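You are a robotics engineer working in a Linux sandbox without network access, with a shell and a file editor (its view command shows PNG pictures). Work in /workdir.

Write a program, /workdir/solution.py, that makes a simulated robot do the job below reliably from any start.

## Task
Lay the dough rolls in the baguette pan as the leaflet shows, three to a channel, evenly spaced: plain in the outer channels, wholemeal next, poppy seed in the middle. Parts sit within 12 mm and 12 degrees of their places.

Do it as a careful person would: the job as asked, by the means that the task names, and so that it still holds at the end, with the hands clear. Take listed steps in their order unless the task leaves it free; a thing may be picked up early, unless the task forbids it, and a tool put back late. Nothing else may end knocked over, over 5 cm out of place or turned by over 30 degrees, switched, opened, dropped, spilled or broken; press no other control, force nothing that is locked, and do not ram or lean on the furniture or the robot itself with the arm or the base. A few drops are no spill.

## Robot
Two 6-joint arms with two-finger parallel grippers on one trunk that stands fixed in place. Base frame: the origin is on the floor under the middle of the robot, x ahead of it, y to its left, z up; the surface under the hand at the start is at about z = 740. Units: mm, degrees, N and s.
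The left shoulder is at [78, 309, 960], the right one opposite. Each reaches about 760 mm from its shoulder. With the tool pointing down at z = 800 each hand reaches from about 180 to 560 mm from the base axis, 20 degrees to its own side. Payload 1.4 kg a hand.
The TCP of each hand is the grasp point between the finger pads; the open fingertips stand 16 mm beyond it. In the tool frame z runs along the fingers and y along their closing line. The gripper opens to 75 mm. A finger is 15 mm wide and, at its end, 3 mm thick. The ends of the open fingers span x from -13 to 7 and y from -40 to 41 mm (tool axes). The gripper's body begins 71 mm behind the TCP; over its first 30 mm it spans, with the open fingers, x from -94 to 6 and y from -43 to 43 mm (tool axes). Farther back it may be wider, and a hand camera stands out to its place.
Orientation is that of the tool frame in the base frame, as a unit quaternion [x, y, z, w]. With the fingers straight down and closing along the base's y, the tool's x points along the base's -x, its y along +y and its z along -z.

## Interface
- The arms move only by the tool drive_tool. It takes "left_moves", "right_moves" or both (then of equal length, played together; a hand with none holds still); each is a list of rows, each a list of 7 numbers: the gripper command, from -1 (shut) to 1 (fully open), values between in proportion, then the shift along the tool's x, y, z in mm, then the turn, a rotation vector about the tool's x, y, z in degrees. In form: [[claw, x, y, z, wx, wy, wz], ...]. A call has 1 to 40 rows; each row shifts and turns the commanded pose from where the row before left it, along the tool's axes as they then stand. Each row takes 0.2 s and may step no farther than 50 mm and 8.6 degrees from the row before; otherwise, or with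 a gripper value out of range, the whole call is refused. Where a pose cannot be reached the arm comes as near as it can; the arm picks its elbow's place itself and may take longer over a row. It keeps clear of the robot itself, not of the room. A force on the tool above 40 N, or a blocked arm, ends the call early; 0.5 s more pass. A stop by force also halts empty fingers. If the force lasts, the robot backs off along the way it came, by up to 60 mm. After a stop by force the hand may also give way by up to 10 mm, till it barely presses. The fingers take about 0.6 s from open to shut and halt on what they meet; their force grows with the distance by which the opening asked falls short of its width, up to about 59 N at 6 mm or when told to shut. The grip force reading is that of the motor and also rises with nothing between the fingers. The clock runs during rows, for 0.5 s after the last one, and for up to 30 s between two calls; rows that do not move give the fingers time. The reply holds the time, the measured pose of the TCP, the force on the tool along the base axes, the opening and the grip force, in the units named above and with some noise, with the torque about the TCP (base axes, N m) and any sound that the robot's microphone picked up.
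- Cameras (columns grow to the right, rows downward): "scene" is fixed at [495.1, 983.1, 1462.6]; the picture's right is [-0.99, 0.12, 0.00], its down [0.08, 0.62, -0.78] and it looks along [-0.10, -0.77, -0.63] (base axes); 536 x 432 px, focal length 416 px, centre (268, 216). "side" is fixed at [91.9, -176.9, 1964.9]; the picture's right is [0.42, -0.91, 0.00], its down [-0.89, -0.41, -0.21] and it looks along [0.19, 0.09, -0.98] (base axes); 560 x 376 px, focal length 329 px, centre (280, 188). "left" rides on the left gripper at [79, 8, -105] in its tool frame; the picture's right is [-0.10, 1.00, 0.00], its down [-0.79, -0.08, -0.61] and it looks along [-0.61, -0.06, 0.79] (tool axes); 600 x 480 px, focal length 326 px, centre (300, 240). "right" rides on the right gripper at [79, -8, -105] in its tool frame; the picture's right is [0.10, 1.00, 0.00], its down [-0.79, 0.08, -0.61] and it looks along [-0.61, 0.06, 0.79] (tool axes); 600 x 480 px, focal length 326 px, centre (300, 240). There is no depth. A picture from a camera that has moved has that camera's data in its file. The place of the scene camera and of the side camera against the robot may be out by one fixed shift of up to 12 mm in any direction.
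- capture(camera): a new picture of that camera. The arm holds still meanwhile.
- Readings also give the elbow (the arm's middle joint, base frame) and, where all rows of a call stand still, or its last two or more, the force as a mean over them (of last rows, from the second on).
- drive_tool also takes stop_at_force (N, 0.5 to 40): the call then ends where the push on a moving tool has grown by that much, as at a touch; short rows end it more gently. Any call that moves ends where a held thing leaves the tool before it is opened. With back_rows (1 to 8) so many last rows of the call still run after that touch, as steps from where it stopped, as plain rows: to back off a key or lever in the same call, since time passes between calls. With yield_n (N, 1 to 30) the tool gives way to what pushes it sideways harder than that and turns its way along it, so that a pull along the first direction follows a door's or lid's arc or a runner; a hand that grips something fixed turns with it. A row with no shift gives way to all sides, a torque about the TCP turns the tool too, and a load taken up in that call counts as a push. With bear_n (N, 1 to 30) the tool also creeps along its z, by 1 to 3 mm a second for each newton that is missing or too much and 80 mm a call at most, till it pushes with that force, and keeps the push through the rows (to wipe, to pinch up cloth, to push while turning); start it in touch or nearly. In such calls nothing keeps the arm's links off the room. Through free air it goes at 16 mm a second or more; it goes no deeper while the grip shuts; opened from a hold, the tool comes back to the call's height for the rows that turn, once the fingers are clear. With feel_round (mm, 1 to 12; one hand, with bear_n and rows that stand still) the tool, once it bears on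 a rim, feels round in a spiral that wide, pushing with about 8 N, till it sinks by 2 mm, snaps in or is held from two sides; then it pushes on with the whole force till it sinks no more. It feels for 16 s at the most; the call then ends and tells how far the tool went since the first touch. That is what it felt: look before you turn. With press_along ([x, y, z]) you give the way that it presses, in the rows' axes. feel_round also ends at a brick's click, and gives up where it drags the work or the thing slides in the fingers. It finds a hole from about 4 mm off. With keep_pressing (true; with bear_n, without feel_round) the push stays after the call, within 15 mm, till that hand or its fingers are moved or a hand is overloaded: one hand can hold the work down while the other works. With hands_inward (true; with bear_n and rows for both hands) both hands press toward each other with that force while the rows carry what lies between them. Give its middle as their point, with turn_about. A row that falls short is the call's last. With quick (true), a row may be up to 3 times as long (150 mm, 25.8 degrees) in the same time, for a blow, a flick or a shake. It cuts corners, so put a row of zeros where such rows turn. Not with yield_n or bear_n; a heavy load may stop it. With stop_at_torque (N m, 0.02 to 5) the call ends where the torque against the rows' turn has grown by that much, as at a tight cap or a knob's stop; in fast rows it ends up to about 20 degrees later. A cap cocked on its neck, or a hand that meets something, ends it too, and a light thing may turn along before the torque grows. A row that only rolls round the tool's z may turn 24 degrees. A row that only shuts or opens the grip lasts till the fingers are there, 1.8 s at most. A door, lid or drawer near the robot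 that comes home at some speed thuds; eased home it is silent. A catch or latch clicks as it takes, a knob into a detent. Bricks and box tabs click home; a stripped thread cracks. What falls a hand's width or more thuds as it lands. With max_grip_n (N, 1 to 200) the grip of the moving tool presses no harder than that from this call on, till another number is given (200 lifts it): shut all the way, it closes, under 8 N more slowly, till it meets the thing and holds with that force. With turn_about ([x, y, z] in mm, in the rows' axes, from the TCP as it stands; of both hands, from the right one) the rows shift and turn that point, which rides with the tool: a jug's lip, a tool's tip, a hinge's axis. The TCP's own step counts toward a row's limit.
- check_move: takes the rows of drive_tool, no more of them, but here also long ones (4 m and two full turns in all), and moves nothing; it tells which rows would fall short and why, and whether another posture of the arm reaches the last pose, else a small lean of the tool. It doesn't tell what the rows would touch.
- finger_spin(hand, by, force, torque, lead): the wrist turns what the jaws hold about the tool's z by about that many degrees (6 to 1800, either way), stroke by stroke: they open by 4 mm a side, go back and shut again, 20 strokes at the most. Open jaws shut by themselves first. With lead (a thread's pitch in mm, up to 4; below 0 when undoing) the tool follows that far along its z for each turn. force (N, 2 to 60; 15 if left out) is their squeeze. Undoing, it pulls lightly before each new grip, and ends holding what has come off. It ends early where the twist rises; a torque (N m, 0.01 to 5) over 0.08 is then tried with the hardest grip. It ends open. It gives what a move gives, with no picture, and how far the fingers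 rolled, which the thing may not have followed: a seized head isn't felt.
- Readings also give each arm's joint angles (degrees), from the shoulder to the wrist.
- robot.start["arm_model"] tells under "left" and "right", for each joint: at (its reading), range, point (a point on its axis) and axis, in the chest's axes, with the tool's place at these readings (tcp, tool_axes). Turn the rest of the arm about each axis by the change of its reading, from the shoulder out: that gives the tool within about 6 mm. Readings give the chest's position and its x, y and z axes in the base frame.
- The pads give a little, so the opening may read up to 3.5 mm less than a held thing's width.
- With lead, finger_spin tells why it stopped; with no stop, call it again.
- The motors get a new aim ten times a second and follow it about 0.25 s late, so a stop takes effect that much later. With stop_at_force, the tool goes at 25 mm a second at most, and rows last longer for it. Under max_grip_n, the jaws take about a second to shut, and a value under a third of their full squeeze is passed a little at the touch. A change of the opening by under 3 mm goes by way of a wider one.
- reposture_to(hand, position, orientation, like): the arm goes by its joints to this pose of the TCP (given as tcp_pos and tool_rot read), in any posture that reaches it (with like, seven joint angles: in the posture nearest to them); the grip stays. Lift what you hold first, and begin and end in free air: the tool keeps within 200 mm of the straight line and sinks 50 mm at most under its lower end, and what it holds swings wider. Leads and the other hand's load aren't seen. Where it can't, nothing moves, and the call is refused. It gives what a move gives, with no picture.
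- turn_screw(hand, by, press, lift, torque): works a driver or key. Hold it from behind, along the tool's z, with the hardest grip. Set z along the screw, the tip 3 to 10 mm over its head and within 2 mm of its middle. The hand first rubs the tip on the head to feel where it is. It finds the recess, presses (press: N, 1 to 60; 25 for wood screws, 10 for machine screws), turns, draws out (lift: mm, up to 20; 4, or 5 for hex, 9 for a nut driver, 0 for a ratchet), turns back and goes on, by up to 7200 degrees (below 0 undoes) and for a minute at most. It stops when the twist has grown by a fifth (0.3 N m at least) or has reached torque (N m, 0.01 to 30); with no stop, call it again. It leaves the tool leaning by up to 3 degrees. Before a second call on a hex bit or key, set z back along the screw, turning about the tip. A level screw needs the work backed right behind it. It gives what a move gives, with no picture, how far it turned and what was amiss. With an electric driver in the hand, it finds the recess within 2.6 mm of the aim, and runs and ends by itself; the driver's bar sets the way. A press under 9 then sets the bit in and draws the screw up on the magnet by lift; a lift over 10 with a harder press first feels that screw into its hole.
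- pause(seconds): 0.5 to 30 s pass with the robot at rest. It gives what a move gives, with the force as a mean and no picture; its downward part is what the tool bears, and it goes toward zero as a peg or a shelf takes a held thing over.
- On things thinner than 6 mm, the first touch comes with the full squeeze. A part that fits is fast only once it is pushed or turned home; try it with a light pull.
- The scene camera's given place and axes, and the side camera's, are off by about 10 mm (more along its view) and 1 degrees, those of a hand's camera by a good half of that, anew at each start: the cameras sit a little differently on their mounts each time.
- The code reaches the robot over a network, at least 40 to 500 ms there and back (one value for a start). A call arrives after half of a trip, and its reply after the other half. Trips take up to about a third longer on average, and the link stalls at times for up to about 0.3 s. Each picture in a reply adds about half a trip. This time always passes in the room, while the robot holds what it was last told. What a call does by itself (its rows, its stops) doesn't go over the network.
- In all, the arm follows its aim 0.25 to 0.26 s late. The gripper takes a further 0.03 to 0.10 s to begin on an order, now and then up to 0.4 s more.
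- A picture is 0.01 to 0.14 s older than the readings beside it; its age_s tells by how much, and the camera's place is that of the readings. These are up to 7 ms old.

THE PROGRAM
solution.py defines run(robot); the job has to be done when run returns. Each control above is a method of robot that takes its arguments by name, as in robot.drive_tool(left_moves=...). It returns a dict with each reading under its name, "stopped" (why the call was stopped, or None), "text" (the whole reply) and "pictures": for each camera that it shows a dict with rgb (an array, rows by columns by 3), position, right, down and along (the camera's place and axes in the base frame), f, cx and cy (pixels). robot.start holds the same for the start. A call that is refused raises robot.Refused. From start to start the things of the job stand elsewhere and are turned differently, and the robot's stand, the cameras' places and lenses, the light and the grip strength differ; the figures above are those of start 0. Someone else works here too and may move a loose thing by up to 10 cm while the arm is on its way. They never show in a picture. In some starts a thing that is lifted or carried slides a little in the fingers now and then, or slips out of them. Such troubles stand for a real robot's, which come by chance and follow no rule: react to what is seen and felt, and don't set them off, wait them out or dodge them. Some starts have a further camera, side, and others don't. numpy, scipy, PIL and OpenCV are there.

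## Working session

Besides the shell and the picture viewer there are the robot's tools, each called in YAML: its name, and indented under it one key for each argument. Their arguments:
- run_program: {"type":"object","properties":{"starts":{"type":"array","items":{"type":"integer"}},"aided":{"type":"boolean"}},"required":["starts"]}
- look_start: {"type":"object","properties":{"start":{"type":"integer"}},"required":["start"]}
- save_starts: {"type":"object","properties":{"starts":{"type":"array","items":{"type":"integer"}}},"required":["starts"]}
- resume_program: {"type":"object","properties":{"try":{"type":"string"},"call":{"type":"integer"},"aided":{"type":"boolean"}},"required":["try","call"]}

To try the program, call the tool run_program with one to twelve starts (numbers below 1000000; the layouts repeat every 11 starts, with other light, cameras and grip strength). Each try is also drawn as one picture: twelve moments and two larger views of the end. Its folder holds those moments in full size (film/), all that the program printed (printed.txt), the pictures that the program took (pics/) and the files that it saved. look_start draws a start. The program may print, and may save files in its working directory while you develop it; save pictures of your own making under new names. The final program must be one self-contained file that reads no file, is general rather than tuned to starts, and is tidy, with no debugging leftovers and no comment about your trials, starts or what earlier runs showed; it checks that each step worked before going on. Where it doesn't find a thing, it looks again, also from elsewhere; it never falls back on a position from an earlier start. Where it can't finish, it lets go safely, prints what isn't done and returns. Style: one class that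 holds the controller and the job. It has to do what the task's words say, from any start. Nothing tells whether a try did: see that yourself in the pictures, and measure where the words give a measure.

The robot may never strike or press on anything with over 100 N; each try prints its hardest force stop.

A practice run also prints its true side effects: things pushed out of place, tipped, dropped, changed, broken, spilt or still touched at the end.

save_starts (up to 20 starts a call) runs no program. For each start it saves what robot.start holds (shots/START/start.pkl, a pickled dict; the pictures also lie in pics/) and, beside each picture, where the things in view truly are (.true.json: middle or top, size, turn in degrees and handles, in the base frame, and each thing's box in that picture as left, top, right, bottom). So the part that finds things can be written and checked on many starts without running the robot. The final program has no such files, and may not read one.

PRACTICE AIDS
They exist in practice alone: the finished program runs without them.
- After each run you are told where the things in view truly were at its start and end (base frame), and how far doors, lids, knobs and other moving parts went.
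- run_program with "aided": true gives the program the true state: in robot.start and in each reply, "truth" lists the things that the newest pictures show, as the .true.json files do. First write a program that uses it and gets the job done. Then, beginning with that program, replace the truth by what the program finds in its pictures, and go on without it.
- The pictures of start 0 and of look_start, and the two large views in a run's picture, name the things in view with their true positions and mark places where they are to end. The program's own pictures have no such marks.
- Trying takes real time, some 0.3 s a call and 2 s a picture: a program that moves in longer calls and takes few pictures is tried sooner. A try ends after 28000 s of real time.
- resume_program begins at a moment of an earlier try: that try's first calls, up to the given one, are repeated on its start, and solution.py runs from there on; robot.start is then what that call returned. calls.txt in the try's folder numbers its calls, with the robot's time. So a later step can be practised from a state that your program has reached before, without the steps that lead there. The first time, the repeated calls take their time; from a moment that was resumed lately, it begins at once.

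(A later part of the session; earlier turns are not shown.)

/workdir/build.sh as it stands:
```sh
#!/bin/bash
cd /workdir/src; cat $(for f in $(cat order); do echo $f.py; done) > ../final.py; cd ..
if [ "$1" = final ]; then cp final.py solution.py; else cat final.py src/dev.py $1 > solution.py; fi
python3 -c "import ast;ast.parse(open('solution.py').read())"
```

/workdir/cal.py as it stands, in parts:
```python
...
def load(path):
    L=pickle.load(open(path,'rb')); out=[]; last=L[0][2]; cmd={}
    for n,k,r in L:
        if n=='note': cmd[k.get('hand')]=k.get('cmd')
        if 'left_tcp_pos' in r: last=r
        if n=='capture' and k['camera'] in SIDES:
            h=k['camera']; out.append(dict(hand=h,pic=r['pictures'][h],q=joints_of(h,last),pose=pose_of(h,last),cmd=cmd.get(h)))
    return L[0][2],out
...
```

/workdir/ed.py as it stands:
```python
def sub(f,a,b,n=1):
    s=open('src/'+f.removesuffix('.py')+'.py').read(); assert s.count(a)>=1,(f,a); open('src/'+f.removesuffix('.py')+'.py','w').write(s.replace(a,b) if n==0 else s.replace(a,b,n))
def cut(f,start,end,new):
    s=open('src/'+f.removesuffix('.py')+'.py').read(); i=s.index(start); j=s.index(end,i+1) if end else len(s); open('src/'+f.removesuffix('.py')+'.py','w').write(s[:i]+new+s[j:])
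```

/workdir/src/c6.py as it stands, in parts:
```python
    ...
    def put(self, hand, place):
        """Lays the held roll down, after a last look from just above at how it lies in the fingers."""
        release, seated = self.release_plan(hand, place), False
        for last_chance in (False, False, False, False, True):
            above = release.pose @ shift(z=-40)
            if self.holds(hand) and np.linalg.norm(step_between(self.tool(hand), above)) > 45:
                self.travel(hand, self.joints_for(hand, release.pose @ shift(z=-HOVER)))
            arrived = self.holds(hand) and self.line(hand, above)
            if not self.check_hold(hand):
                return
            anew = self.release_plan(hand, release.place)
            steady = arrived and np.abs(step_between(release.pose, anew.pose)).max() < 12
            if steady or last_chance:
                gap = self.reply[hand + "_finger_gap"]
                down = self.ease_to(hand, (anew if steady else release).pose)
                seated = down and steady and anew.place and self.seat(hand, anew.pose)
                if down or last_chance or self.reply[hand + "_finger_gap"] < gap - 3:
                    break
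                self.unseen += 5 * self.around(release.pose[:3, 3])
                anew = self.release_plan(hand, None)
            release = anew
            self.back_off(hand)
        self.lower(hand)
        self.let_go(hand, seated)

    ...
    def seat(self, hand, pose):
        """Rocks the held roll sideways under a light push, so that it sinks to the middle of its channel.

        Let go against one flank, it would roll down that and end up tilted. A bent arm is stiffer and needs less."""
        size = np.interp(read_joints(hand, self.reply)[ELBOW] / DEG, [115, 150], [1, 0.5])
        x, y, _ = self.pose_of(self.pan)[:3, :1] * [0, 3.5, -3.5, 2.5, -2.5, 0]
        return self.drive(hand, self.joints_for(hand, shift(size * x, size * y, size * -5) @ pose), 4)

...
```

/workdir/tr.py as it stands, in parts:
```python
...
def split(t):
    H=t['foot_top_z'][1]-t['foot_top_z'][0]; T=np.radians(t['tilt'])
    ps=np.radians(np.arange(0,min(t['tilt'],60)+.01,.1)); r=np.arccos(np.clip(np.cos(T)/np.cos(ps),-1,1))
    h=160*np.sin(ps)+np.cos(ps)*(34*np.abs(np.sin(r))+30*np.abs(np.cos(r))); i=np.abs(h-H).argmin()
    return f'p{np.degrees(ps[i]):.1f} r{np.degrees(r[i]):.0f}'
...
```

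```bash
cd /workdir && sed -n 55,70p runs/041_start74/trace.txt | cut -c1-200; cat src/c5.py | sed -n 1,215p
```

```text
 217.4 c108 p31 PLAN left pl[459. 523. 766.] y89 p0 t-0(0.99) |err[-0.2 -1.4  0.2] y0 T1 -> 2 try0 cost4.6 s14 lean-8 pitch8 depth-1.2 gap55 slide0 elbow61 (0s)
 227.0 c111 p32   look l n15 [fi92 pl100* wh100 po98 wh100 po100 bo0] pl[459. 523. 766.] y89 p0 t0(0.99) |err[-0.3 -1.3  0.2] y0 T1
 229.2 c113 p33   look l n15 [fi84 pl100* wh100 po90 wh100 bo0] pl[459. 523. 765.] y89 p0 t0(0.99) |err[-0.3 -1.1  0.1] y0 T1
 236.9 c118 p33   ease True miss[-0.4 -1.7 -2.7] [456.1 535.5 779.6] lean-8 pitch8 F[ 2.8  3.9 -1.5]
 239.6 c119 p33   gap 0 -> 33.4
 239.6 c119 p33   pick True gap 33.4
 241.7 c121 p34   look l n15 [fi79 pl98* wh98 po100 wh100 po92 bo36] pl[449. 532. 836.] y89 p0 t0(0.99) |err[-0.9  0.  -1.1] y0 T0
 248.1 c124 p35   look l n15 [fi72 pl96* pl100 pa100] pl[573. 103. 792.] y90 p-2 t3(0.99) |err[-2.2 -0.4 -2.9] y0 T3
 256.0 c129 p35   ease True miss[-0.6 -0.3  0.3] [579.6 107.9 773.9] lean-6 pitch8 F[-2.6  1.4 -2.2]
 256.0 c129 p35   seat0 T2 at [584.0, 99.0, 763.0] tool [579.6 107.9 773.9] F[-2.6  1.4 -2.2]
 266.0 c131 p35   pressed T1 at [585.0, 98.0, 762.0] tool [581.1 108.9 771.6] F[-8.3  2.3  2.1]
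 266.0 c131 p35   seat1 T1 at [585.0, 98.0, 762.0] tool [581.1 108.9 771.6] F[-8.3  2.3  2.1]
 267.3 c132 p35   gap 38 -> 38.8
 269.1 c133 p35   back T3 at [584.0, 98.0, 761.0] tool [585.5 108.2 780.1] F[-3.1  1.  -1. ]
 271.2 c135 p36   look l n15 [fi81 pl96* pl83 pa84] pl[582.  97. 759.] y88 p-0 t-0(0.97) |err[-2.1 -1.1 -0.6] y-0 T3
 271.2 c135 p36 PLAN left wh[397. 536. 765.] y89 p-0 t0(0.98) |err[ 0.  -2.1  0.1] y0 T1 -> 3 try0 cost0.5 s-0 lean0 pitch-0 depth-1.2 gap55 slide0 elbow80 (0s)

    # ---- Planning.

    def places(self):
        """The places in the pan, in the leaflet's order: channel by channel, from the far side."""
        level = self.pose_of(self.pan) @ shift(z=PAN_FLOOR + ROLL_FLAT)
        return [SimpleNamespace(number=number, channel=channel, along=along, kind=RECIPE[channel],
                                pose=level @ shift((2 - channel) * CHANNEL, along) @ spin(Z, np.pi / 2))
                for number, (channel, along) in enumerate(product(range(len(RECIPE)), PLACES_ALONG))]

    def sits_in(self, roll, place, lenient):
        along, across, up, yaw, pitch, _ = values_of(np.linalg.inv(place.pose) @ self.level_pose(roll))
        slack = 1.4 if lenient or roll.tries >= 3 else 1.05
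        return (roll.kind == place.kind and np.linalg.norm([along, across, up]) < 8 * slack
                and np.hypot(wrapped(yaw, np.pi), pitch) < 8 * slack * DEG and likely_upright(roll.belief))

    def still_to_do(self, lenient=False):
        """The rolls that are not in a place, and the places without their roll."""
        rolls, places = self.lying(), []
        for place in self.places():
            there = [roll for roll in rolls if self.sits_in(roll, place, lenient)][:1]
            rolls = without(rolls, there)
            places += [] if there else [place]
        return rolls, places

    def grips_on(self, hand, roll, heights, depth, least):
        """The ways to take hold of a roll that the arm can reach: tool poses in the roll's level frame, with costs."""
        along, pitch, lean, flip = grid(np.r_[span(48, 9), -55, 55, -61, 61], span(64, 17) * DEG, span(60, 31) * DEG,
                                        [0, np.pi]).T
        level, gaps = self.level_pose(roll), 2 * ROLL_WIDE * girth(along)
        poses = shift(along) @ spin(X, lean) @ pointing_down(flip, 0, pitch) @ shift(z=depth - FINGERTIP)
        lack = np.maximum(-room_above(heights, level @ poses, fingertips(gaps - PAD_GIVE)), 0)
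        shallower = lack / np.maximum(-(level @ poses)[:, Z, Z], 0.1)
        poses = poses @ shift(z=-shallower)
        joints = self.joints_for(hand, level @ poses)
        costs = (slant_cost(level @ poses) + strain_cost(joints) + (along / 24) ** 2 + (shallower / 2.5) ** 2
                 + self.rng.uniform(0, 1.5 * roll.tries + 0.01, len(along)))
        keep = np.isfinite(costs) & (depth - shallower > least)
        return SimpleNamespace(poses=poses[keep], costs=costs[keep], gaps=gaps[keep], depths=depth - shallower[keep])

    def way_in(self, hand, poses, gaps, heights, slides=0.0):
        """The cost of coming down along the fingers to so far above each pose; infinite where there is no room."""
        way, points = poses[:, None] @ shift(z=[0, -12, -26, -45, -HOVER]), gripper_points(np.reshape(gaps, (-1, 1)))
        way[..., Z, 3] = np.maximum(way[..., Z, 3], (poses[:, Z, 3] + slides)[:, None])
        joints = self.joints_for(hand, way)
        reachable, joints = joint_margin(joints).min(1) > DEG, np.nan_to_num(joints)
        rooms, guard = room_above(heights, self.tool(hand, joints), points), self.body_room(hand, joints, points).min(1)
        # On its way the hand may sag by a centimetre.
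        costs = (8 * ramp(guard, 10, 0) ** 2 + stretch_cost(joints).mean(1)
                 + 20 * ramp(rooms[:, 2:].min(1), 16, 2))
        return np.where(reachable & (np.minimum(rooms.min(1), guard) > -0.5), costs, np.inf)

    def best_release(self, hand, holds, gap, targets, costs, heights, place):
        """The cheapest way to let go of a roll, held in one of these ways, at one of these targets."""
        hold, target = np.nonzero(np.isfinite(costs))
        poses = targets[target] @ holds[hold]
        costs = costs[hold, target] + slant_cost(poses)
        order = np.argsort(costs)[:6000]
        costs[order] += strain_cost(self.joints_for(hand, poses[order]))
        order = order[np.argsort(costs[order])]
        best, tips = None, fingertips(gap)
        for chunk in np.array_split(order, np.arange(50, 900, 50))[:-1]:
            chunk = chunk[costs[chunk] < (best.cost if best else np.inf)]
            if not len(chunk):
                break
            drops = np.maximum(-room_above(heights, poses[chunk], tips), 0)
            ways = self.way_in(hand, shift(z=drops + 1 + OPENING / 2) @ poses[chunk], gap + OPENING, heights)
            # Let go above the ground, a roll turns as it runs down a leaning finger or a channel's flank.
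            turning = 0.25 + 6 * ramp(np.abs(poses[chunk, Z, Y]), 0.3, 0.6) + 2.5 * bool(place)
            totals = np.where(drops < 11, costs[chunk] + ways + (drops / 4) ** 2 + drops * turning, np.inf)
            i = totals.argmin()
            if totals[i] < (best.cost if best else np.inf):
                best = SimpleNamespace(cost=totals[i], hold=hold[chunk[i]], drop=drops[i], place=place,
                                       pose=shift(z=drops[i]) @ poses[chunk[i]])
        return best

    def targets_for(self, hand, roll, place, holds):
        """Poses for a roll in a place, or on this hand's board if there is none, and their costs for each hold."""
        if place:
            flip, tilt = grid([0, np.pi], span(6, 9) * DEG).T
            targets = place.pose @ spin(Z, flip) @ spin(X, tilt)
            poses = targets @ holds[:, None]
            # The lower of two leaning fingers keeps the roll up on one flank, from where it will roll back a little.
            lean, facing = poses[..., X, Z] / DEG, -poses[..., Y, X] * (np.sign(place.along) or SIDES[hand])
            return targets, ((targets[:, X, Z] / DEG - 0.3 * lean) / 1.5) ** 2 + (lean / 4.5) ** 2 + 2 * (facing < 0)
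        board = self.pose_of(self.boards[hand])
        x, yaw = grid(span(BOARD_HALF[X] - 45, 27), np.arange(12) * np.pi / 6).T
        spots = board @ shift(x, 0, BOARD_TOP + ROLL_FLAT + 1) @ spin(Z, yaw)
        free = np.min([roll_gap(spots, self.pose_of(other)) for other in self.lying(but=roll)] + [x * 0 + 70], axis=0)
        fits = (free > 16) & (np.abs(x) + ROLL_HALF * np.abs(np.cos(yaw)) < BOARD_HALF[X] - 30)
        costs = ((70 - free) / 20) ** 2 + ((spots[:, X, 3] - HANDY_X) / 70) ** 2 + np.sin(yaw) ** 2
        costs, tilts = np.where(fits, costs, np.inf), TILTS[::2]
        turns = tilts - TILTS[roll.belief.argmax()]
        costs = costs[:, None] + righting_cost(roll.belief, turns) + facing_cost(roll.belief, turns, spots)
        best = np.argsort(costs, axis=0)[:12]
        targets = (spots[best] @ spin(X, tilts)).reshape(-1, 4, 4)
        return targets, np.tile(np.take_along_axis(costs, best, 0).ravel(), (len(holds), 1))

    def plan(self, roll, place=None, tow=None):
        """The cheapest way to take a roll to a place, to tow it by a given shift, or else to take it to the board."""
        hand = self.nearer_hand(self.pose_of(roll), *([place.pose] if place else []))
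        heights, level, tilt = self.obstacles(self.lying(but=roll)), self.level_pose(roll), self.mean[roll.block, TILT]
        depth = SHALLOW + 1.5 * max(roll.slips - 1, 0) + 0.7 * min(self.arms[hand].slips + roll.slips, 2)
        grips = self.grips_on(hand, roll, heights, min(depth, DEEP) if place else DEEP,
                              ENOUGH_TO_LIFT if tow is None else ENOUGH_TO_TOW)
        holds, ground = spin(X, -tilt) @ grips.poses, self.obstacles([])
        if place:
            fitting = (np.abs(grips.poses[:, X, 3]) < 45) & (np.abs(holds[:, Z, Y]) < 0.62)
            outlook = np.where(fitting, slant_cost(holds) + (holds[:, Z, Y] / DEG / 7) ** 2, np.inf)
        elif tow is None:
            turns = span(96, 25) * DEG
            outlook = slant_cost(spin(X, turns)[:, None] @ grips.poses) + righting_cost(roll.belief, turns)[:, None]
            outlook = np.where(np.abs(grips.poses[:, X, 3]) < 50, outlook.min(0), np.inf)
        else:
            outlook = np.zeros(len(holds))
        order, best = np.argsort(grips.costs + outlook)[:1500], None
        for chunk in np.array_split(order, np.arange(40, len(order), 40)):
            chunk = chunk[grips.costs[chunk] + outlook[chunk] < (best.cost - 1 if best else np.inf)]
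            if not len(chunk):
                break
            for spare, extra in ((19, 0), (11, 2)):
                gaps, poses = grips.gaps[chunk] + spare, level @ grips.poses[chunk]
                # Open fingers may stand on a channel's flanks or, leaning, on the ground; they slide as they shut.
                leaning = ramp(np.abs(poses[:, Z, Y]), 0.15, 0.5)
                most = 8 if self.in_pan(roll) else 11 * leaning + 6 * (tow is not None)
                slides = np.clip(-room_above(ground, poses, fingertips(gaps)), 0, most)
                ways = self.way_in(hand, poses, gaps, heights, slides) + slides / 4
                clear = np.isfinite(ways)
                if not clear.any():
                    continue
                targets, costs = (self.targets_for(hand, roll, place, holds[chunk[clear]]) if tow is None
                                  else ((tow @ self.pose_of(roll))[None], 0))
                costs = costs + (grips.costs[chunk] + ways + extra)[clear, None]
                release = self.best_release(hand, holds[chunk[clear]], 34, targets, costs, heights, place)
                if release and (not best or release.cost < best.cost):
                    i = np.flatnonzero(clear)[release.hold]
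                    best = SimpleNamespace(hand=hand, roll=roll, place=place, tow=tow, cost=release.cost, gap=gaps[i],
                                           grip=grips.poses[chunk[i]], depth=grips.depths[chunk[i]], slide=slides[i])
                if clear.all():
                    break
        return best

    def plan_tow(self, roll):
        """A plan to draw a roll nearer, if it lies far out, by a way that is free and keeps off the pan if it can."""
        pose, ground, tows = self.pose_of(roll), self.obstacles([], 11), []
        way = SHOULDER * [1, SIDES[self.nearer_hand(pose)], 1] - pose[:3, 3]
        skin = carry(pose, roll_skin(span(78, 27))[:, ::24].reshape(-1, 3))
        for turn in np.array([0, 15, -15, 30, -30]) * DEG if np.hypot(*way[:2]) > HANDY_REACH else []:
            tow = shift(*spin(Z, turn)[:2, :2] @ way[:2] * TOW / np.hypot(*way[:2]), BOARD_TOP)
            swept = skin + np.linspace(0.25, 1, 10)[:, None, None] * tow[:3, 3]
            if all(roll_gap(tow @ pose, self.pose_of(other)) > 12 for other in self.lying(but=roll)):
                tows.append(((height_at(ground, swept) > TABLE + BOARD_TOP + 1).sum(), tow))
        plans = (self.plan(roll, tow=tow) for _, tow in sorted(tows, key=lambda option: option[0]))
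        return next(filter(None, plans), None)

    def tilt_known(self, roll):
        """Whether a roll's tilt is sure enough; less will do for one that is in hand or has been handled often."""
        sure = np.interp(roll.tries - roll.slips, [3, 8], [0.92, 0.4]) - 0.12 * bool(without([roll], self.lying()))
        return chance_near(roll.belief, TILTS[roll.belief.argmax()], 9 * DEG) > sure or roll.tries >= RIGHTING_TRIES

    def ready(self, roll):
        """Whether a roll is known to lie near enough to upright to go straight into the pan."""
        return self.tilt_known(roll) and abs(TILTS[roll.belief.argmax()]) < 20 * DEG

    def pairings(self, rolls, places):
        """Which roll goes to which place: each hand on its own side, awkward rolls last, far ones first.

        A roll that has been laid on the middle of a board is in the way there and comes first. One that
        makes no headway waits till the others have made room."""
        costs, stuck = np.full((len(rolls), len(places)), 1e6), []
        for i, roll in enumerate(rolls):
            start = self.pose_of(roll)
            shoulder = SHOULDER * [1, SIDES[self.nearer_hand(start)], 1]
            central = abs(start[X, 3] - HANDY_X) < 150
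            stuck.append(roll.tries >= (6 if central else 3) and not self.ready(roll))
            awkward = not self.ready(roll) or start[X, 3] > 690
            haste = start[X, 3] / 500 + (1 if central and 0 < roll.tries < 6 else -3 * awkward - roll.tries / 2)
            for j, place in enumerate(places):
                stretch = max(np.linalg.norm((place.pose[:3, 3] - shoulder)[:2]) - 500, 0)
                if roll.kind == place.kind:
                    costs[i, j] = (((place.pose - start)[Y, 3] / 100) ** 2 + (stretch / 60) ** 2
                                   + (haste + 40) * place.channel - 50 * (roll_gap(start, place.pose) < -10))
        pairs = sorted(zip(*linear_sum_assignment(costs)), key=lambda pair: (stuck[pair[0]], pair[1]))
        return [(rolls[i], places[j]) for i, j in pairs if costs[i, j] < 1e6]

    def step_for(self, roll, place):
        """The next step in getting a roll to a place: a plan, a roll to study, or None."""
        for other in self.lying(but=roll):
            if roll_gap(place.pose, self.pose_of(other)) < 0 or lies_on(self.pose_of(other), self.pose_of(roll)):
                return self.plan(other) if other.tries < MOST_TRIES else None
        handy = not self.in_pan(roll) and self.mean[roll.block, X] < HANDY_REACH and self.rest_of(roll)[2]
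        if not self.tilt_known(roll) and roll.looks < (MOST_LOOKS if handy else 1):
            return SimpleNamespace(roll=roll, hand=None)
        plans = [self.plan(roll, place)] if self.ready(roll) else [None]
        # A roll that can only be taken at a slant, or out of a channel, is better laid level on the board first.
        if plans[0] and self.in_pan(roll) and roll.tries < 6:
            plans[0].cost += 60
        awkward = not roll.tries and abs(self.mean[roll.block, X] - HANDY_X) > 190
        if (not plans[0] or plans[0].cost > (9 if awkward else 22)) and not (self.ready(roll) and roll.restings >= 2):
            plans.append(self.plan(roll) or self.plan_tow(roll))
            if all(plans):
                plans[1].cost += 25 * bool(roll.tries) - 8 * awkward
        return min(filter(None, plans), key=lambda plan: plan.cost, default=None)

    def next_step(self):
        """The next thing to do for the rolls that are known, or None."""
        for roll in self.rolls:
            if roll.doubted and roll.looks < MOST_LOOKS:
                return SimpleNamespace(roll=roll, hand=None)
        rolls, places = self.still_to_do()
        pairs = self.pairings([roll for roll in rolls if roll.tries < MOST_TRIES], places)
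        steps = (self.step_for(*pair) for pair in pairs)
        studies = (SimpleNamespace(roll=roll, hand=None) for roll, _ in pairs if roll.looks < MOST_LOOKS)
        return next(filter(None, steps), None) or next(studies, None)
```

```bash
cd /workdir && sed -n 8,40p runs/041_start74/trace.txt | cut -c1-200; grep -n "UPRIGHT_GAP\|^SHALLOW\|GRIP" src/*.py | head
```

```text
  72.0 c31 p14 PLAN left pl[627. 527. 765.] y88 p-0 t0(0.98) |err[-3.9 -1.5 -0.2] y-0 T1 -> board try0 cost8.6 s-15 lean-20 pitch-15 depth4.0 gap55 slide1 elbow37 (1s)
  79.2 c33 p15   look l n15 [fi76 wh96 pl100* pl83 po98 wh56 bo0] pl[627. 528. 765.] y88 p0 t0(0.98) |err[-3.6 -1.3 -0.3] y-0 T1
  81.6 c35 p16   look l n15 [fi82 pl100* wh100 po94 wh28? bo0] pl[628. 528. 765.] y87 p0 t-0(0.98) |err[-3.1 -1.2 -0.4] y-1 T1
  87.9 c39 p16   ease True miss[ 0.9 -1.1  2.3] [624.1 511.6 778.1] lean-20 pitch-15 F[-5.2 -3.4  2.5]
  90.2 c40 p16   gap 0 -> 34.2
  90.2 c40 p16   pick True gap 34.2
  92.7 c42 p17   look l n15 [fi72 pl100* wh96 pl94 po98 wh39? bo0] pl[594. 510. 823.] y88 p1 t2(0.98) |err[-2.4 -1.5 -1.8] y-0 T3
  94.9 c44 p18   look l n15 [fi77 pl100* wh100 pl96 po95 wh7? bo14] pl[574. 509. 796.] y87 p1 t5(0.98) |err[-2.2 -1.5 -1.1] y-1 T6
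 103.7 c50 p18   ease True miss[-0.1 -0.2 -2.9] [583.4 511.2 774.9] lean-16 pitch-14 F[-7.8 -3.4  0.2]
 105.2 c51 p18   back T1 at [589.0, 531.0, 767.0] tool [585.  510.8 778.2] F[ 1.6  0.4 -2. ]
 107.2 c53 p19   look l n15 [fi76 wh98 pl100* pl92 wh100 po96 wh50? bo6] pl[587. 529. 765.] y88 p-0 t0(0.97) |err[-1.9 -2.4 -0.1] y-0 T1
 107.2 c53 p19 STUDY wh[751. 471. 756.] y111 p-1 t60(0.74) |err[-12.1   0.4   1.3] y5 T31 (0s)
 113.4 c55 p20   look l n15 [fi79 pl100 po98* wh79 pa50 bo61] po[686. 522. 765.] y88 p-0 t0(0.98) |err[-3.4 -3.2 -0.1] y-0 T1
 113.4 c55 p20   studied from -30 r282 found 0.79 share 1.00 -> 60:1.00 | err[-12.3   0.5   1.3] y5 T31
 113.4 c55 p20 PLAN left pl[587. 529. 765.] y88 p-0 t-0(0.97) |err[-1.9 -2.3 -0.3] y-0 T1 -> 0 try1 cost6.1 s-19 lean-8 pitch-24 depth-1.2 gap55 slide0 elbow39 (0s)
 119.7 c57 p21   look l n15 [fi75 pl100* wh98 pl92 po94 wh50? wh92 bo0] pl[587. 529. 765.] y88 p-0 t-0(0.97) |err[-1.9 -2.2 -0.2] y-0 T1
 122.0 c59 p22   look l n15 [fi77 pl100* wh100 pl100 po94 wh0? bo0] pl[587. 529. 765.] y88 p-0 t0(0.98) |err[-1.8 -2.1 -0.2] y-0 T1
 129.3 c64 p22   ease True miss[ 1.9 -0.7 -1.8] [586.2 509.2 778.8] lean-8 pitch-24 F[-7.8 -3.1  0.5]
 131.8 c65 p22   gap 0 -> 33.3
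 131.8 c65 p22   pick True gap 33.3
 133.9 c67 p23   look l n15 [fi68 pl100* wh96 pl98 po98 wh92 wh15? bo12] pl[573. 500. 822.] y89 p1 t1(0.98) |err[-2.1 -1.8 -1.1] y0 T2
 139.0 c70 p24   look l n15 [fi79 pl98* wh40? pl75 po65 wh64 pa97 bo54] pl[571. 269. 789.] y90 p0 t3(0.98) |err[-3.   1.8 -3.2] y0 T4
 147.2 c75 p24   ease True miss[ 3.8 -0.7  4.6] [582.1 264.7 779. ] lean-7 pitch-23 F[-1.9 -0.8  5.1]
 147.2 c75 p24   seat0 T29 at [587.0, 281.0, 761.0] tool [582.1 264.7 779. ] F[-1.9 -0.8  5.1]
 154.3 c76 p24   pressed T30 at [588.0, 282.0, 761.0] tool [583.7 262.  779.3] F[-7.2  0.5  3. ]
 154.3 c76 p24   seat1 T30 at [588.0, 282.0, 761.0] tool [583.7 262.  779.3] F[-7.2  0.5  3. ]
 156.0 c77 p24   gap 30 -> 31.3
 157.5 c78 p24   back T22 at [587.0, 282.0, 761.0] tool [580.6 263.7 774.2] F[-0.7 -0.4 -2.2]
 159.4 c80 p25   look l n15 [fi77 pl87* wh27? pl83 po86 wh71 pl100 pa76 bo76] pl[584. 279. 759.] y89 p-1 t-0(0.95) |err[-2.9 -3.  -0. ] y-1 T20
 159.4 c80 p25 STUDY wh[751. 472. 756.] y111 p-1 t60(0.93) |err[-11.7   0.7   1.5] y5 T31 (0s)
 162.8 c82 p26   look l n15 [fi89 wh100 po100* wh69 pa80 bo51] po[686. 522. 765.] y88 p-0 t0(0.98) |err[-2.9 -2.9 -0.1] y-0 T1
 162.8 c82 p26   studied from -35 r325 found 0.69 share 0.89 -> 60:1.00 | err[-11.8   0.7   1.5] y5 T31
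 162.8 c82 p26 PLAN right pl[ 564. -374.  765.] y88 p0 t-0(0.98) |err[-3.6  1.2  0.2] y0 T1 -> 1 try0 cost3.2 s-14 lean4 pitch8 depth-1.2 gap55 slide0 elbow46 (0s)
src/c3.py:6:        force = GRIP_FORCE if self.arms[hand].held or self.arms[hand].gap == 0 else 200
src/c6.py:97:        if square and arm.first_gap < UPRIGHT_GAP and self.tilt_known(roll):
src/c6.py:100:        elif gap < max(arm.first_gap - 0.55, UPRIGHT_GAP * square) and self.tilt_known(roll):
src/plan.py:5:HOVER, GRIP_FORCE, OPENING = 75.0, 12.0, 9.0
src/plan.py:7:SHALLOW, DEEP, ENOUGH_TO_LIFT, ENOUGH_TO_TOW = -1.2, 4.0, -1.8, -5.0
src/plan.py:9:UPRIGHT_GAP, PAD_GIVE, TIP_POINTS = 30.8, 2.5, 24
```

```bash
cd /workdir && cat > gd.py <<'E'
import pickle,glob,re,sys,os,numpy as np
rows=[]
for run in sorted(sum((glob.glob(f'runs/{a}*') for a in sys.argv[1:]),[])):
    if not os.path.exists(run+'/trace.txt'): continue
    L=pickle.load(open(run+'/log.pkl','rb')); T=open(run+'/trace.txt').read().split('\n')
    hand=None;first=None;lastlook=None
    for i,l in enumerate(T):
        m=re.search(r' c(\d+) ',l)
        if not m: continue
        c=int(m.group(1))
        if 'PLAN' in l: hand=l.split('PLAN ')[1].split()[0]; kind=l.split('PLAN ')[1].split()[1][:2]
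        if 'pick True' in l: first=float(l.split()[-1])
        if ' look ' in l: lastlook=c
        if 'seat0' in l: c0=c
        if 'seat1' in l:
            g=lambda c:L[c][2][hand+'_finger_gap']
            nxt=[x for x in T[i:] if ' look ' in x][0]
            t=re.search(r' T(\d+)',nxt)
            rows.append((run[5:],c,kind,first,g(lastlook),g(c0),g(c),int(re.search(r'T(\d+)',l).group(1)),int(t.group(1)) if t else -1))
print(len(rows))
d=np.array([r[4]-r[6] for r in rows]); t=np.array([r[8] for r in rows])
for lo,hi in ((-9,0.2),(0.2,0.4),(0.4,0.6),(0.6,1),(1,1.5),(1.5,2),(2,3),(3,5),(5,40)):
    m=(d>=lo)&(d<hi); print(lo,hi,m.sum(),np.sort(t[m])[-14:].tolist())
for r in rows:
    if r[4]-r[6]>1 or r[8]>12: print(r)
E
python3 gd.py 034 035 036 037 038 039 040 041
```

```text
Traceback (most recent call last):
  File "/workdir/gd.py", line 19, in <module>
    rows.append((run[5:],c,kind,first,g(lastlook),g(c0),g(c),int(re.search(r'T(\d+)',l).group(1)),int(t.group(1)) if t else -1))
                                      ~^^^^^^^^^^
  File "/workdir/gd.py", line 16, in <lambda>
    g=lambda c:L[c][2][hand+'_finger_gap']
               ~~~~~~~^^^^^^^^^^^^^^^^^^^^
KeyError: 'left_finger_gap'
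```

```bash
cd /workdir && sed -i "s/g=lambda c:L\[c\]\[2\]\[hand+'_finger_gap'\]/g=lambda c:next(L[k][2][hand+'_finger_gap'] for k in range(c,-1,-1) if hand+'_finger_gap' in L[k][2])/" gd.py && python3 gd.py 034 035 036 037 038 039 040 041; cat src/c3.py
```

```text
584
-9 0.2 440 [9, 9, 9, 9, 9, 9, 9, 9, 11, 11, 11, 11, 67, 163]
0.2 0.4 90 [6, 6, 6, 7, 7, 7, 7, 7, 7, 7, 8, 10, 13, 14]
0.4 0.6 26 [4, 5, 5, 5, 5, 5, 5, 6, 6, 6, 7, 8, 9, 9]
0.6 1 22 [6, 6, 6, 7, 7, 7, 8, 8, 8, 8, 8, 8, 9, 10]
1 1.5 4 [9, 9, 11, 21]
1.5 2 0 []
2 3 0 []
3 5 0 []
5 40 2 [7, 20]
('035_start21', 189, 'wh', 33.0, 32.3, 25.0, 3.6, 7, 7)
('035_start21', 627, 'po', 29.1, 29.1, 29.1, 29.1, 65, 67)
('035_start5', 623, 'pl', 32.3, 32.3, 32.3, 31.1, 8, 9)
('036_start34', 483, 'pl', 33.3, 32.6, 32.6, 31.5, 8, 9)
('037_start18', 66, 'pl', 33.1, 33.1, 33.1, 32.7, 1, 13)
('037_start47', 303, 'pl', 32.7, 32.7, 32.4, 32.4, 4, 14)
('039_start62', 550, 'po', 31.0, 31.0, 31.0, 31.0, 164, 163)
('039_start65', 639, 'pl', 31.8, 31.8, 30.8, 30.7, 15, 21)
('039_start65', 1015, 'wh', 33.2, 33.1, 32.7, 31.9, 9, 11)
('041_start74', 76, 'pl', 33.3, 33.3, 25.7, 25.3, 30, 20)

    # ---- Moving.

    def send(self, hand, rows):
        """Plays rows; False if they were cut short. The grip is limited only for a roll, as that slows the fingers."""
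        force = GRIP_FORCE if self.arms[hand].held or self.arms[hand].gap == 0 else 200
        for first in range(0, len(rows), 40):
            self.reply = self.robot.drive_tool(**{hand + "_moves": rows[first:first + 40]}, max_grip_n=force)
            halted = SIDES if self.reply["stopped"] else [hand] * ("out of reach" in self.reply["text"])
            for name in halted:
                self.stay(name)
            if halted:
                return False
        return True

    def stay(self, hand):
        """Makes the arm's present pose its aim, which is not known after rows that were cut short."""
        self.arms[hand].aim = read_joints(hand, self.reply)
        position, orientation, like = (list(self.reply[f"{hand}_{name}"])
                                       for name in ("tcp_pos", "tool_rot", "joint angles"))
        with suppress(self.robot.Refused):
            self.reply = self.robot.reposture_to(hand=hand, position=position, orientation=orientation, like=like)

    def drive(self, hand, goals, stride=45.0, rest=2):
        """Moves through these readings of the joints, aiming each joint ahead by what its friction holds it back."""
        if joint_margin(np.array(goals)).min() < 0:
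            return False
        arm, now = self.arms[hand], read_joints(hand, self.reply)
        path, lead = [arm.aim], arm.aim - now
        for goal in goals:
            way, play = goal - now, joint_play(goal)
            goes_on = (lead * np.sign(way) > 0.6 * play) & (np.abs(lead) < 1.5 * play) & (np.abs(way).max() < 15 * DEG)
            stays = (np.abs(way) < 0.06 * DEG) & (np.abs(lead) < 1.5 * play)
            lead = np.where(goes_on | stays, lead, play * np.sign(way) * (0.8 + 0.2 * ramp(np.abs(way), 0, DEG)))
            path.append(goal + lead)
            now, arm.heading = goal, np.where(stays, arm.heading, np.sign(way))
        return self.aim_along(hand, path, stride, rest)

    def aim_along(self, hand, path, stride, rest=2):
        claw, self.arms[hand].aim = self.arms[hand].gap / 37.5 - 1, path[-1]
        rest += 6 * (np.array(path)[:, ELBOW].min() < STEADY_ELBOW)
        return self.send(hand, rows_along(hand, path, claw, stride) + [[claw, 0, 0, 0, 0, 0, 0]] * rest)

    def set_gap(self, hand, gap):
        self.arms[hand].gap = gap
        self.send(hand, [[gap / 37.5 - 1, 0, 0, 0, 0, 0, 0]] * 2)
        return self.reply[hand + "_finger_gap"]

    def line(self, hand, pose, stride=20.0):
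        """Moves the tool straight to a pose."""
        start = self.tool(hand)
        count = int(np.linalg.norm(pose[:3, 3] - start[:3, 3]) / 20) + 1
        goals = self.joints_for(hand, np.array([blend(start, pose, (i + 1) / count) for i in range(count)]))
        return self.drive(hand, goals, stride)

    def miss(self, hand, pose):
        return np.linalg.norm(self.tool(hand)[:3, 3] - pose[:3, 3])

    def trim(self, hand, pose):
        """Makes up for a small miss. The elbow, being inexact, stays; other joints turn back only for a real gain."""
        arm, now = self.arms[hand], read_joints(hand, self.reply)
        effects = (self.tool(hand, now + DEG * np.eye(6)) - self.tool(hand))[:, :3, 3].T
        miss, options = (pose - self.tool(hand))[:3, 3], []
        for swing, shoulder, wrist in product((0, 1), repeat=3):
            used = effects * [swing, shoulder, 0, wrist, 0, 0]
            step = np.linalg.solve(used.T @ used + 0.6 * np.eye(6), used.T @ miss)
            slack = 1.6 * joint_play(now) / DEG * np.sign(step) * (step * arm.heading < 0)
            cost = np.sum((miss - used @ step) ** 2) + 0.6 * step @ step + np.sum((0.08 * effects * slack) ** 2)
            options.append((cost, step + slack))
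        step = min(options, key=lambda option: option[0])[1]
        arm.heading = np.where(step, np.sign(step), arm.heading)
        return self.aim_along(hand, [arm.aim, arm.aim + step * DEG], 10)

    def ease_to(self, hand, pose, slide=0.0, short=7.0):
        """Comes down to a pose along the fingers; whether it got there, or at most so much short of it.

        With a slide, the fingers touch down so far above the pose and stay pressing lightly."""
        end, (x, y, z, *_) = shift(z=slide) @ pose, step_between(pose, self.tool(hand))
        if np.hypot(x, y) > 7:
            self.line(hand, pose @ shift(z=min(z, -30)))
        for goal, stride in ((pose @ shift(z=-9 - slide), 14), (shift(z=-3 * (slide > 1)) @ pose, 8)):
            if not self.line(hand, goal, stride):
                return False
        if slide > 1:
            end[Z, 3] = min(end[Z, 3], self.tool(hand)[Z, 3])
        for _ in range(3):
            if 1.6 + slide / 2 < self.miss(hand, end) < 16 and not self.trim(hand, end):
                return False
        return self.miss(hand, end) < 9 and step_between(end, self.tool(hand))[Z] > -short

    def back_off(self, hand):
        """Draws the hand back along its fingers, or straight up where that is out of reach."""
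        tool = self.tool(hand)
        for pose in (tool @ shift(z=-HOVER), shift(z=HOVER) @ tool, tool @ shift(z=-HOVER / 2)):
            if joint_margin(self.joints_for(hand, pose)) > 0:
                return self.line(hand, pose)
        return False

    def obstacles(self, rolls, width=3):
        return cv2.dilate(self.heights(rolls), np.ones((width, width)))

    def body_room(self, hand, joints, points):
        """How much nearer to the robot's body the hand may come at these readings, truly and as its guard sees it."""
        guarded = off_platform(carry(forward(hand, joints), points[..., :3])) - GUARD_MARGIN
        true = off_platform(carry(self.tool(hand, joints), points[..., :3])) - 3
        return np.minimum(np.where(points[..., 3] >= 0, guarded, np.inf), true).min(-1)

    def room(self, hand, joints, points, heights):
        return np.minimum(room_above(heights, self.tool(hand, joints), points), self.body_room(hand, joints, points))

    def hand_points(self, hand):
        arm = self.arms[hand]
        points = gripper_points(max(arm.gap, self.reply[hand + "_finger_gap"]))
        if arm.held:
            skin = carry(self.pose_of(arm.held), roll_skin(span(78, 9))[:, ::8].reshape(-1, 3))
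            points = np.r_[points, np.c_[skin, np.full(len(skin), -0.1)]]
        return points

    def travel(self, hand, goal):
        """Goes to a posture by the lowest way that is clear of everything, with the other arm parked."""
        for other in without(SIDES, [hand]):
            self.park(other)
        return self.swing_to(hand, goal)

    def park(self, hand):
        goal = PARK * [SIDES[hand], 1, 1, 1, 1, 1]
        if np.abs(read_joints(hand, self.reply) - goal).max() > 8 * DEG:
            self.swing_to(hand, goal)

    def swing_to(self, hand, goal):
        now, stride = read_joints(hand, self.reply), 35 if self.arms[hand].held else 48
        if joint_margin(goal) < 0:
            return False
        if self.pan is None:
            return self.drive(hand, [goal], stride)
        heights = self.obstacles(self.lying(), 9)
        points, best = self.hand_points(hand), (-np.inf, None)
        wanted = min(18, self.room(hand, np.array([now, goal]), points, heights).min() - 1)
        middle = inverse(hand, station(hand, 10, 330, 1010, 8, 0))
        ways = [[]] + [[end + share * (middle - end) * [0, 1, 1, 1, 1, 0] for end in (now, goal)]
                       for share in (0.2, 0.4, 0.7, 1.0)]
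        for way in ways + [[middle], [ways[-1][0], middle, ways[-1][1]]]:
            path = [now, *way, goal]
            joints = np.concatenate([np.linspace(a, b, 14) for a, b in zip(path, path[1:])])
            room = self.room(hand, joints, points, heights).min()
            best = max(best, (room, path[1:]), key=lambda option: option[0])
            if room >= wanted:
                break
        return self.drive(hand, best[1], stride, rest=3)
```

```bash
cd /workdir && cp -r src old/src15 && cat > e59.py <<'E'
from ed import *
sub('c6','''                seated = down and steady and anew.place and self.seat(hand, anew.pose)
                if down or last_chance or self.reply[hand + "_finger_gap"] < gap - 3:
                    break
''','''                seated = down and steady and anew.place and self.seat(hand, anew.pose)
                # The fingers close farther on a roll that turns between them.
                closed = gap - self.reply[hand + "_finger_gap"]
                seated = seated and closed < 1.05
                if down or last_chance or closed > 3:
                    break
''')
E
python3 e59.py && ./build.sh
```

```text
(no output)
```

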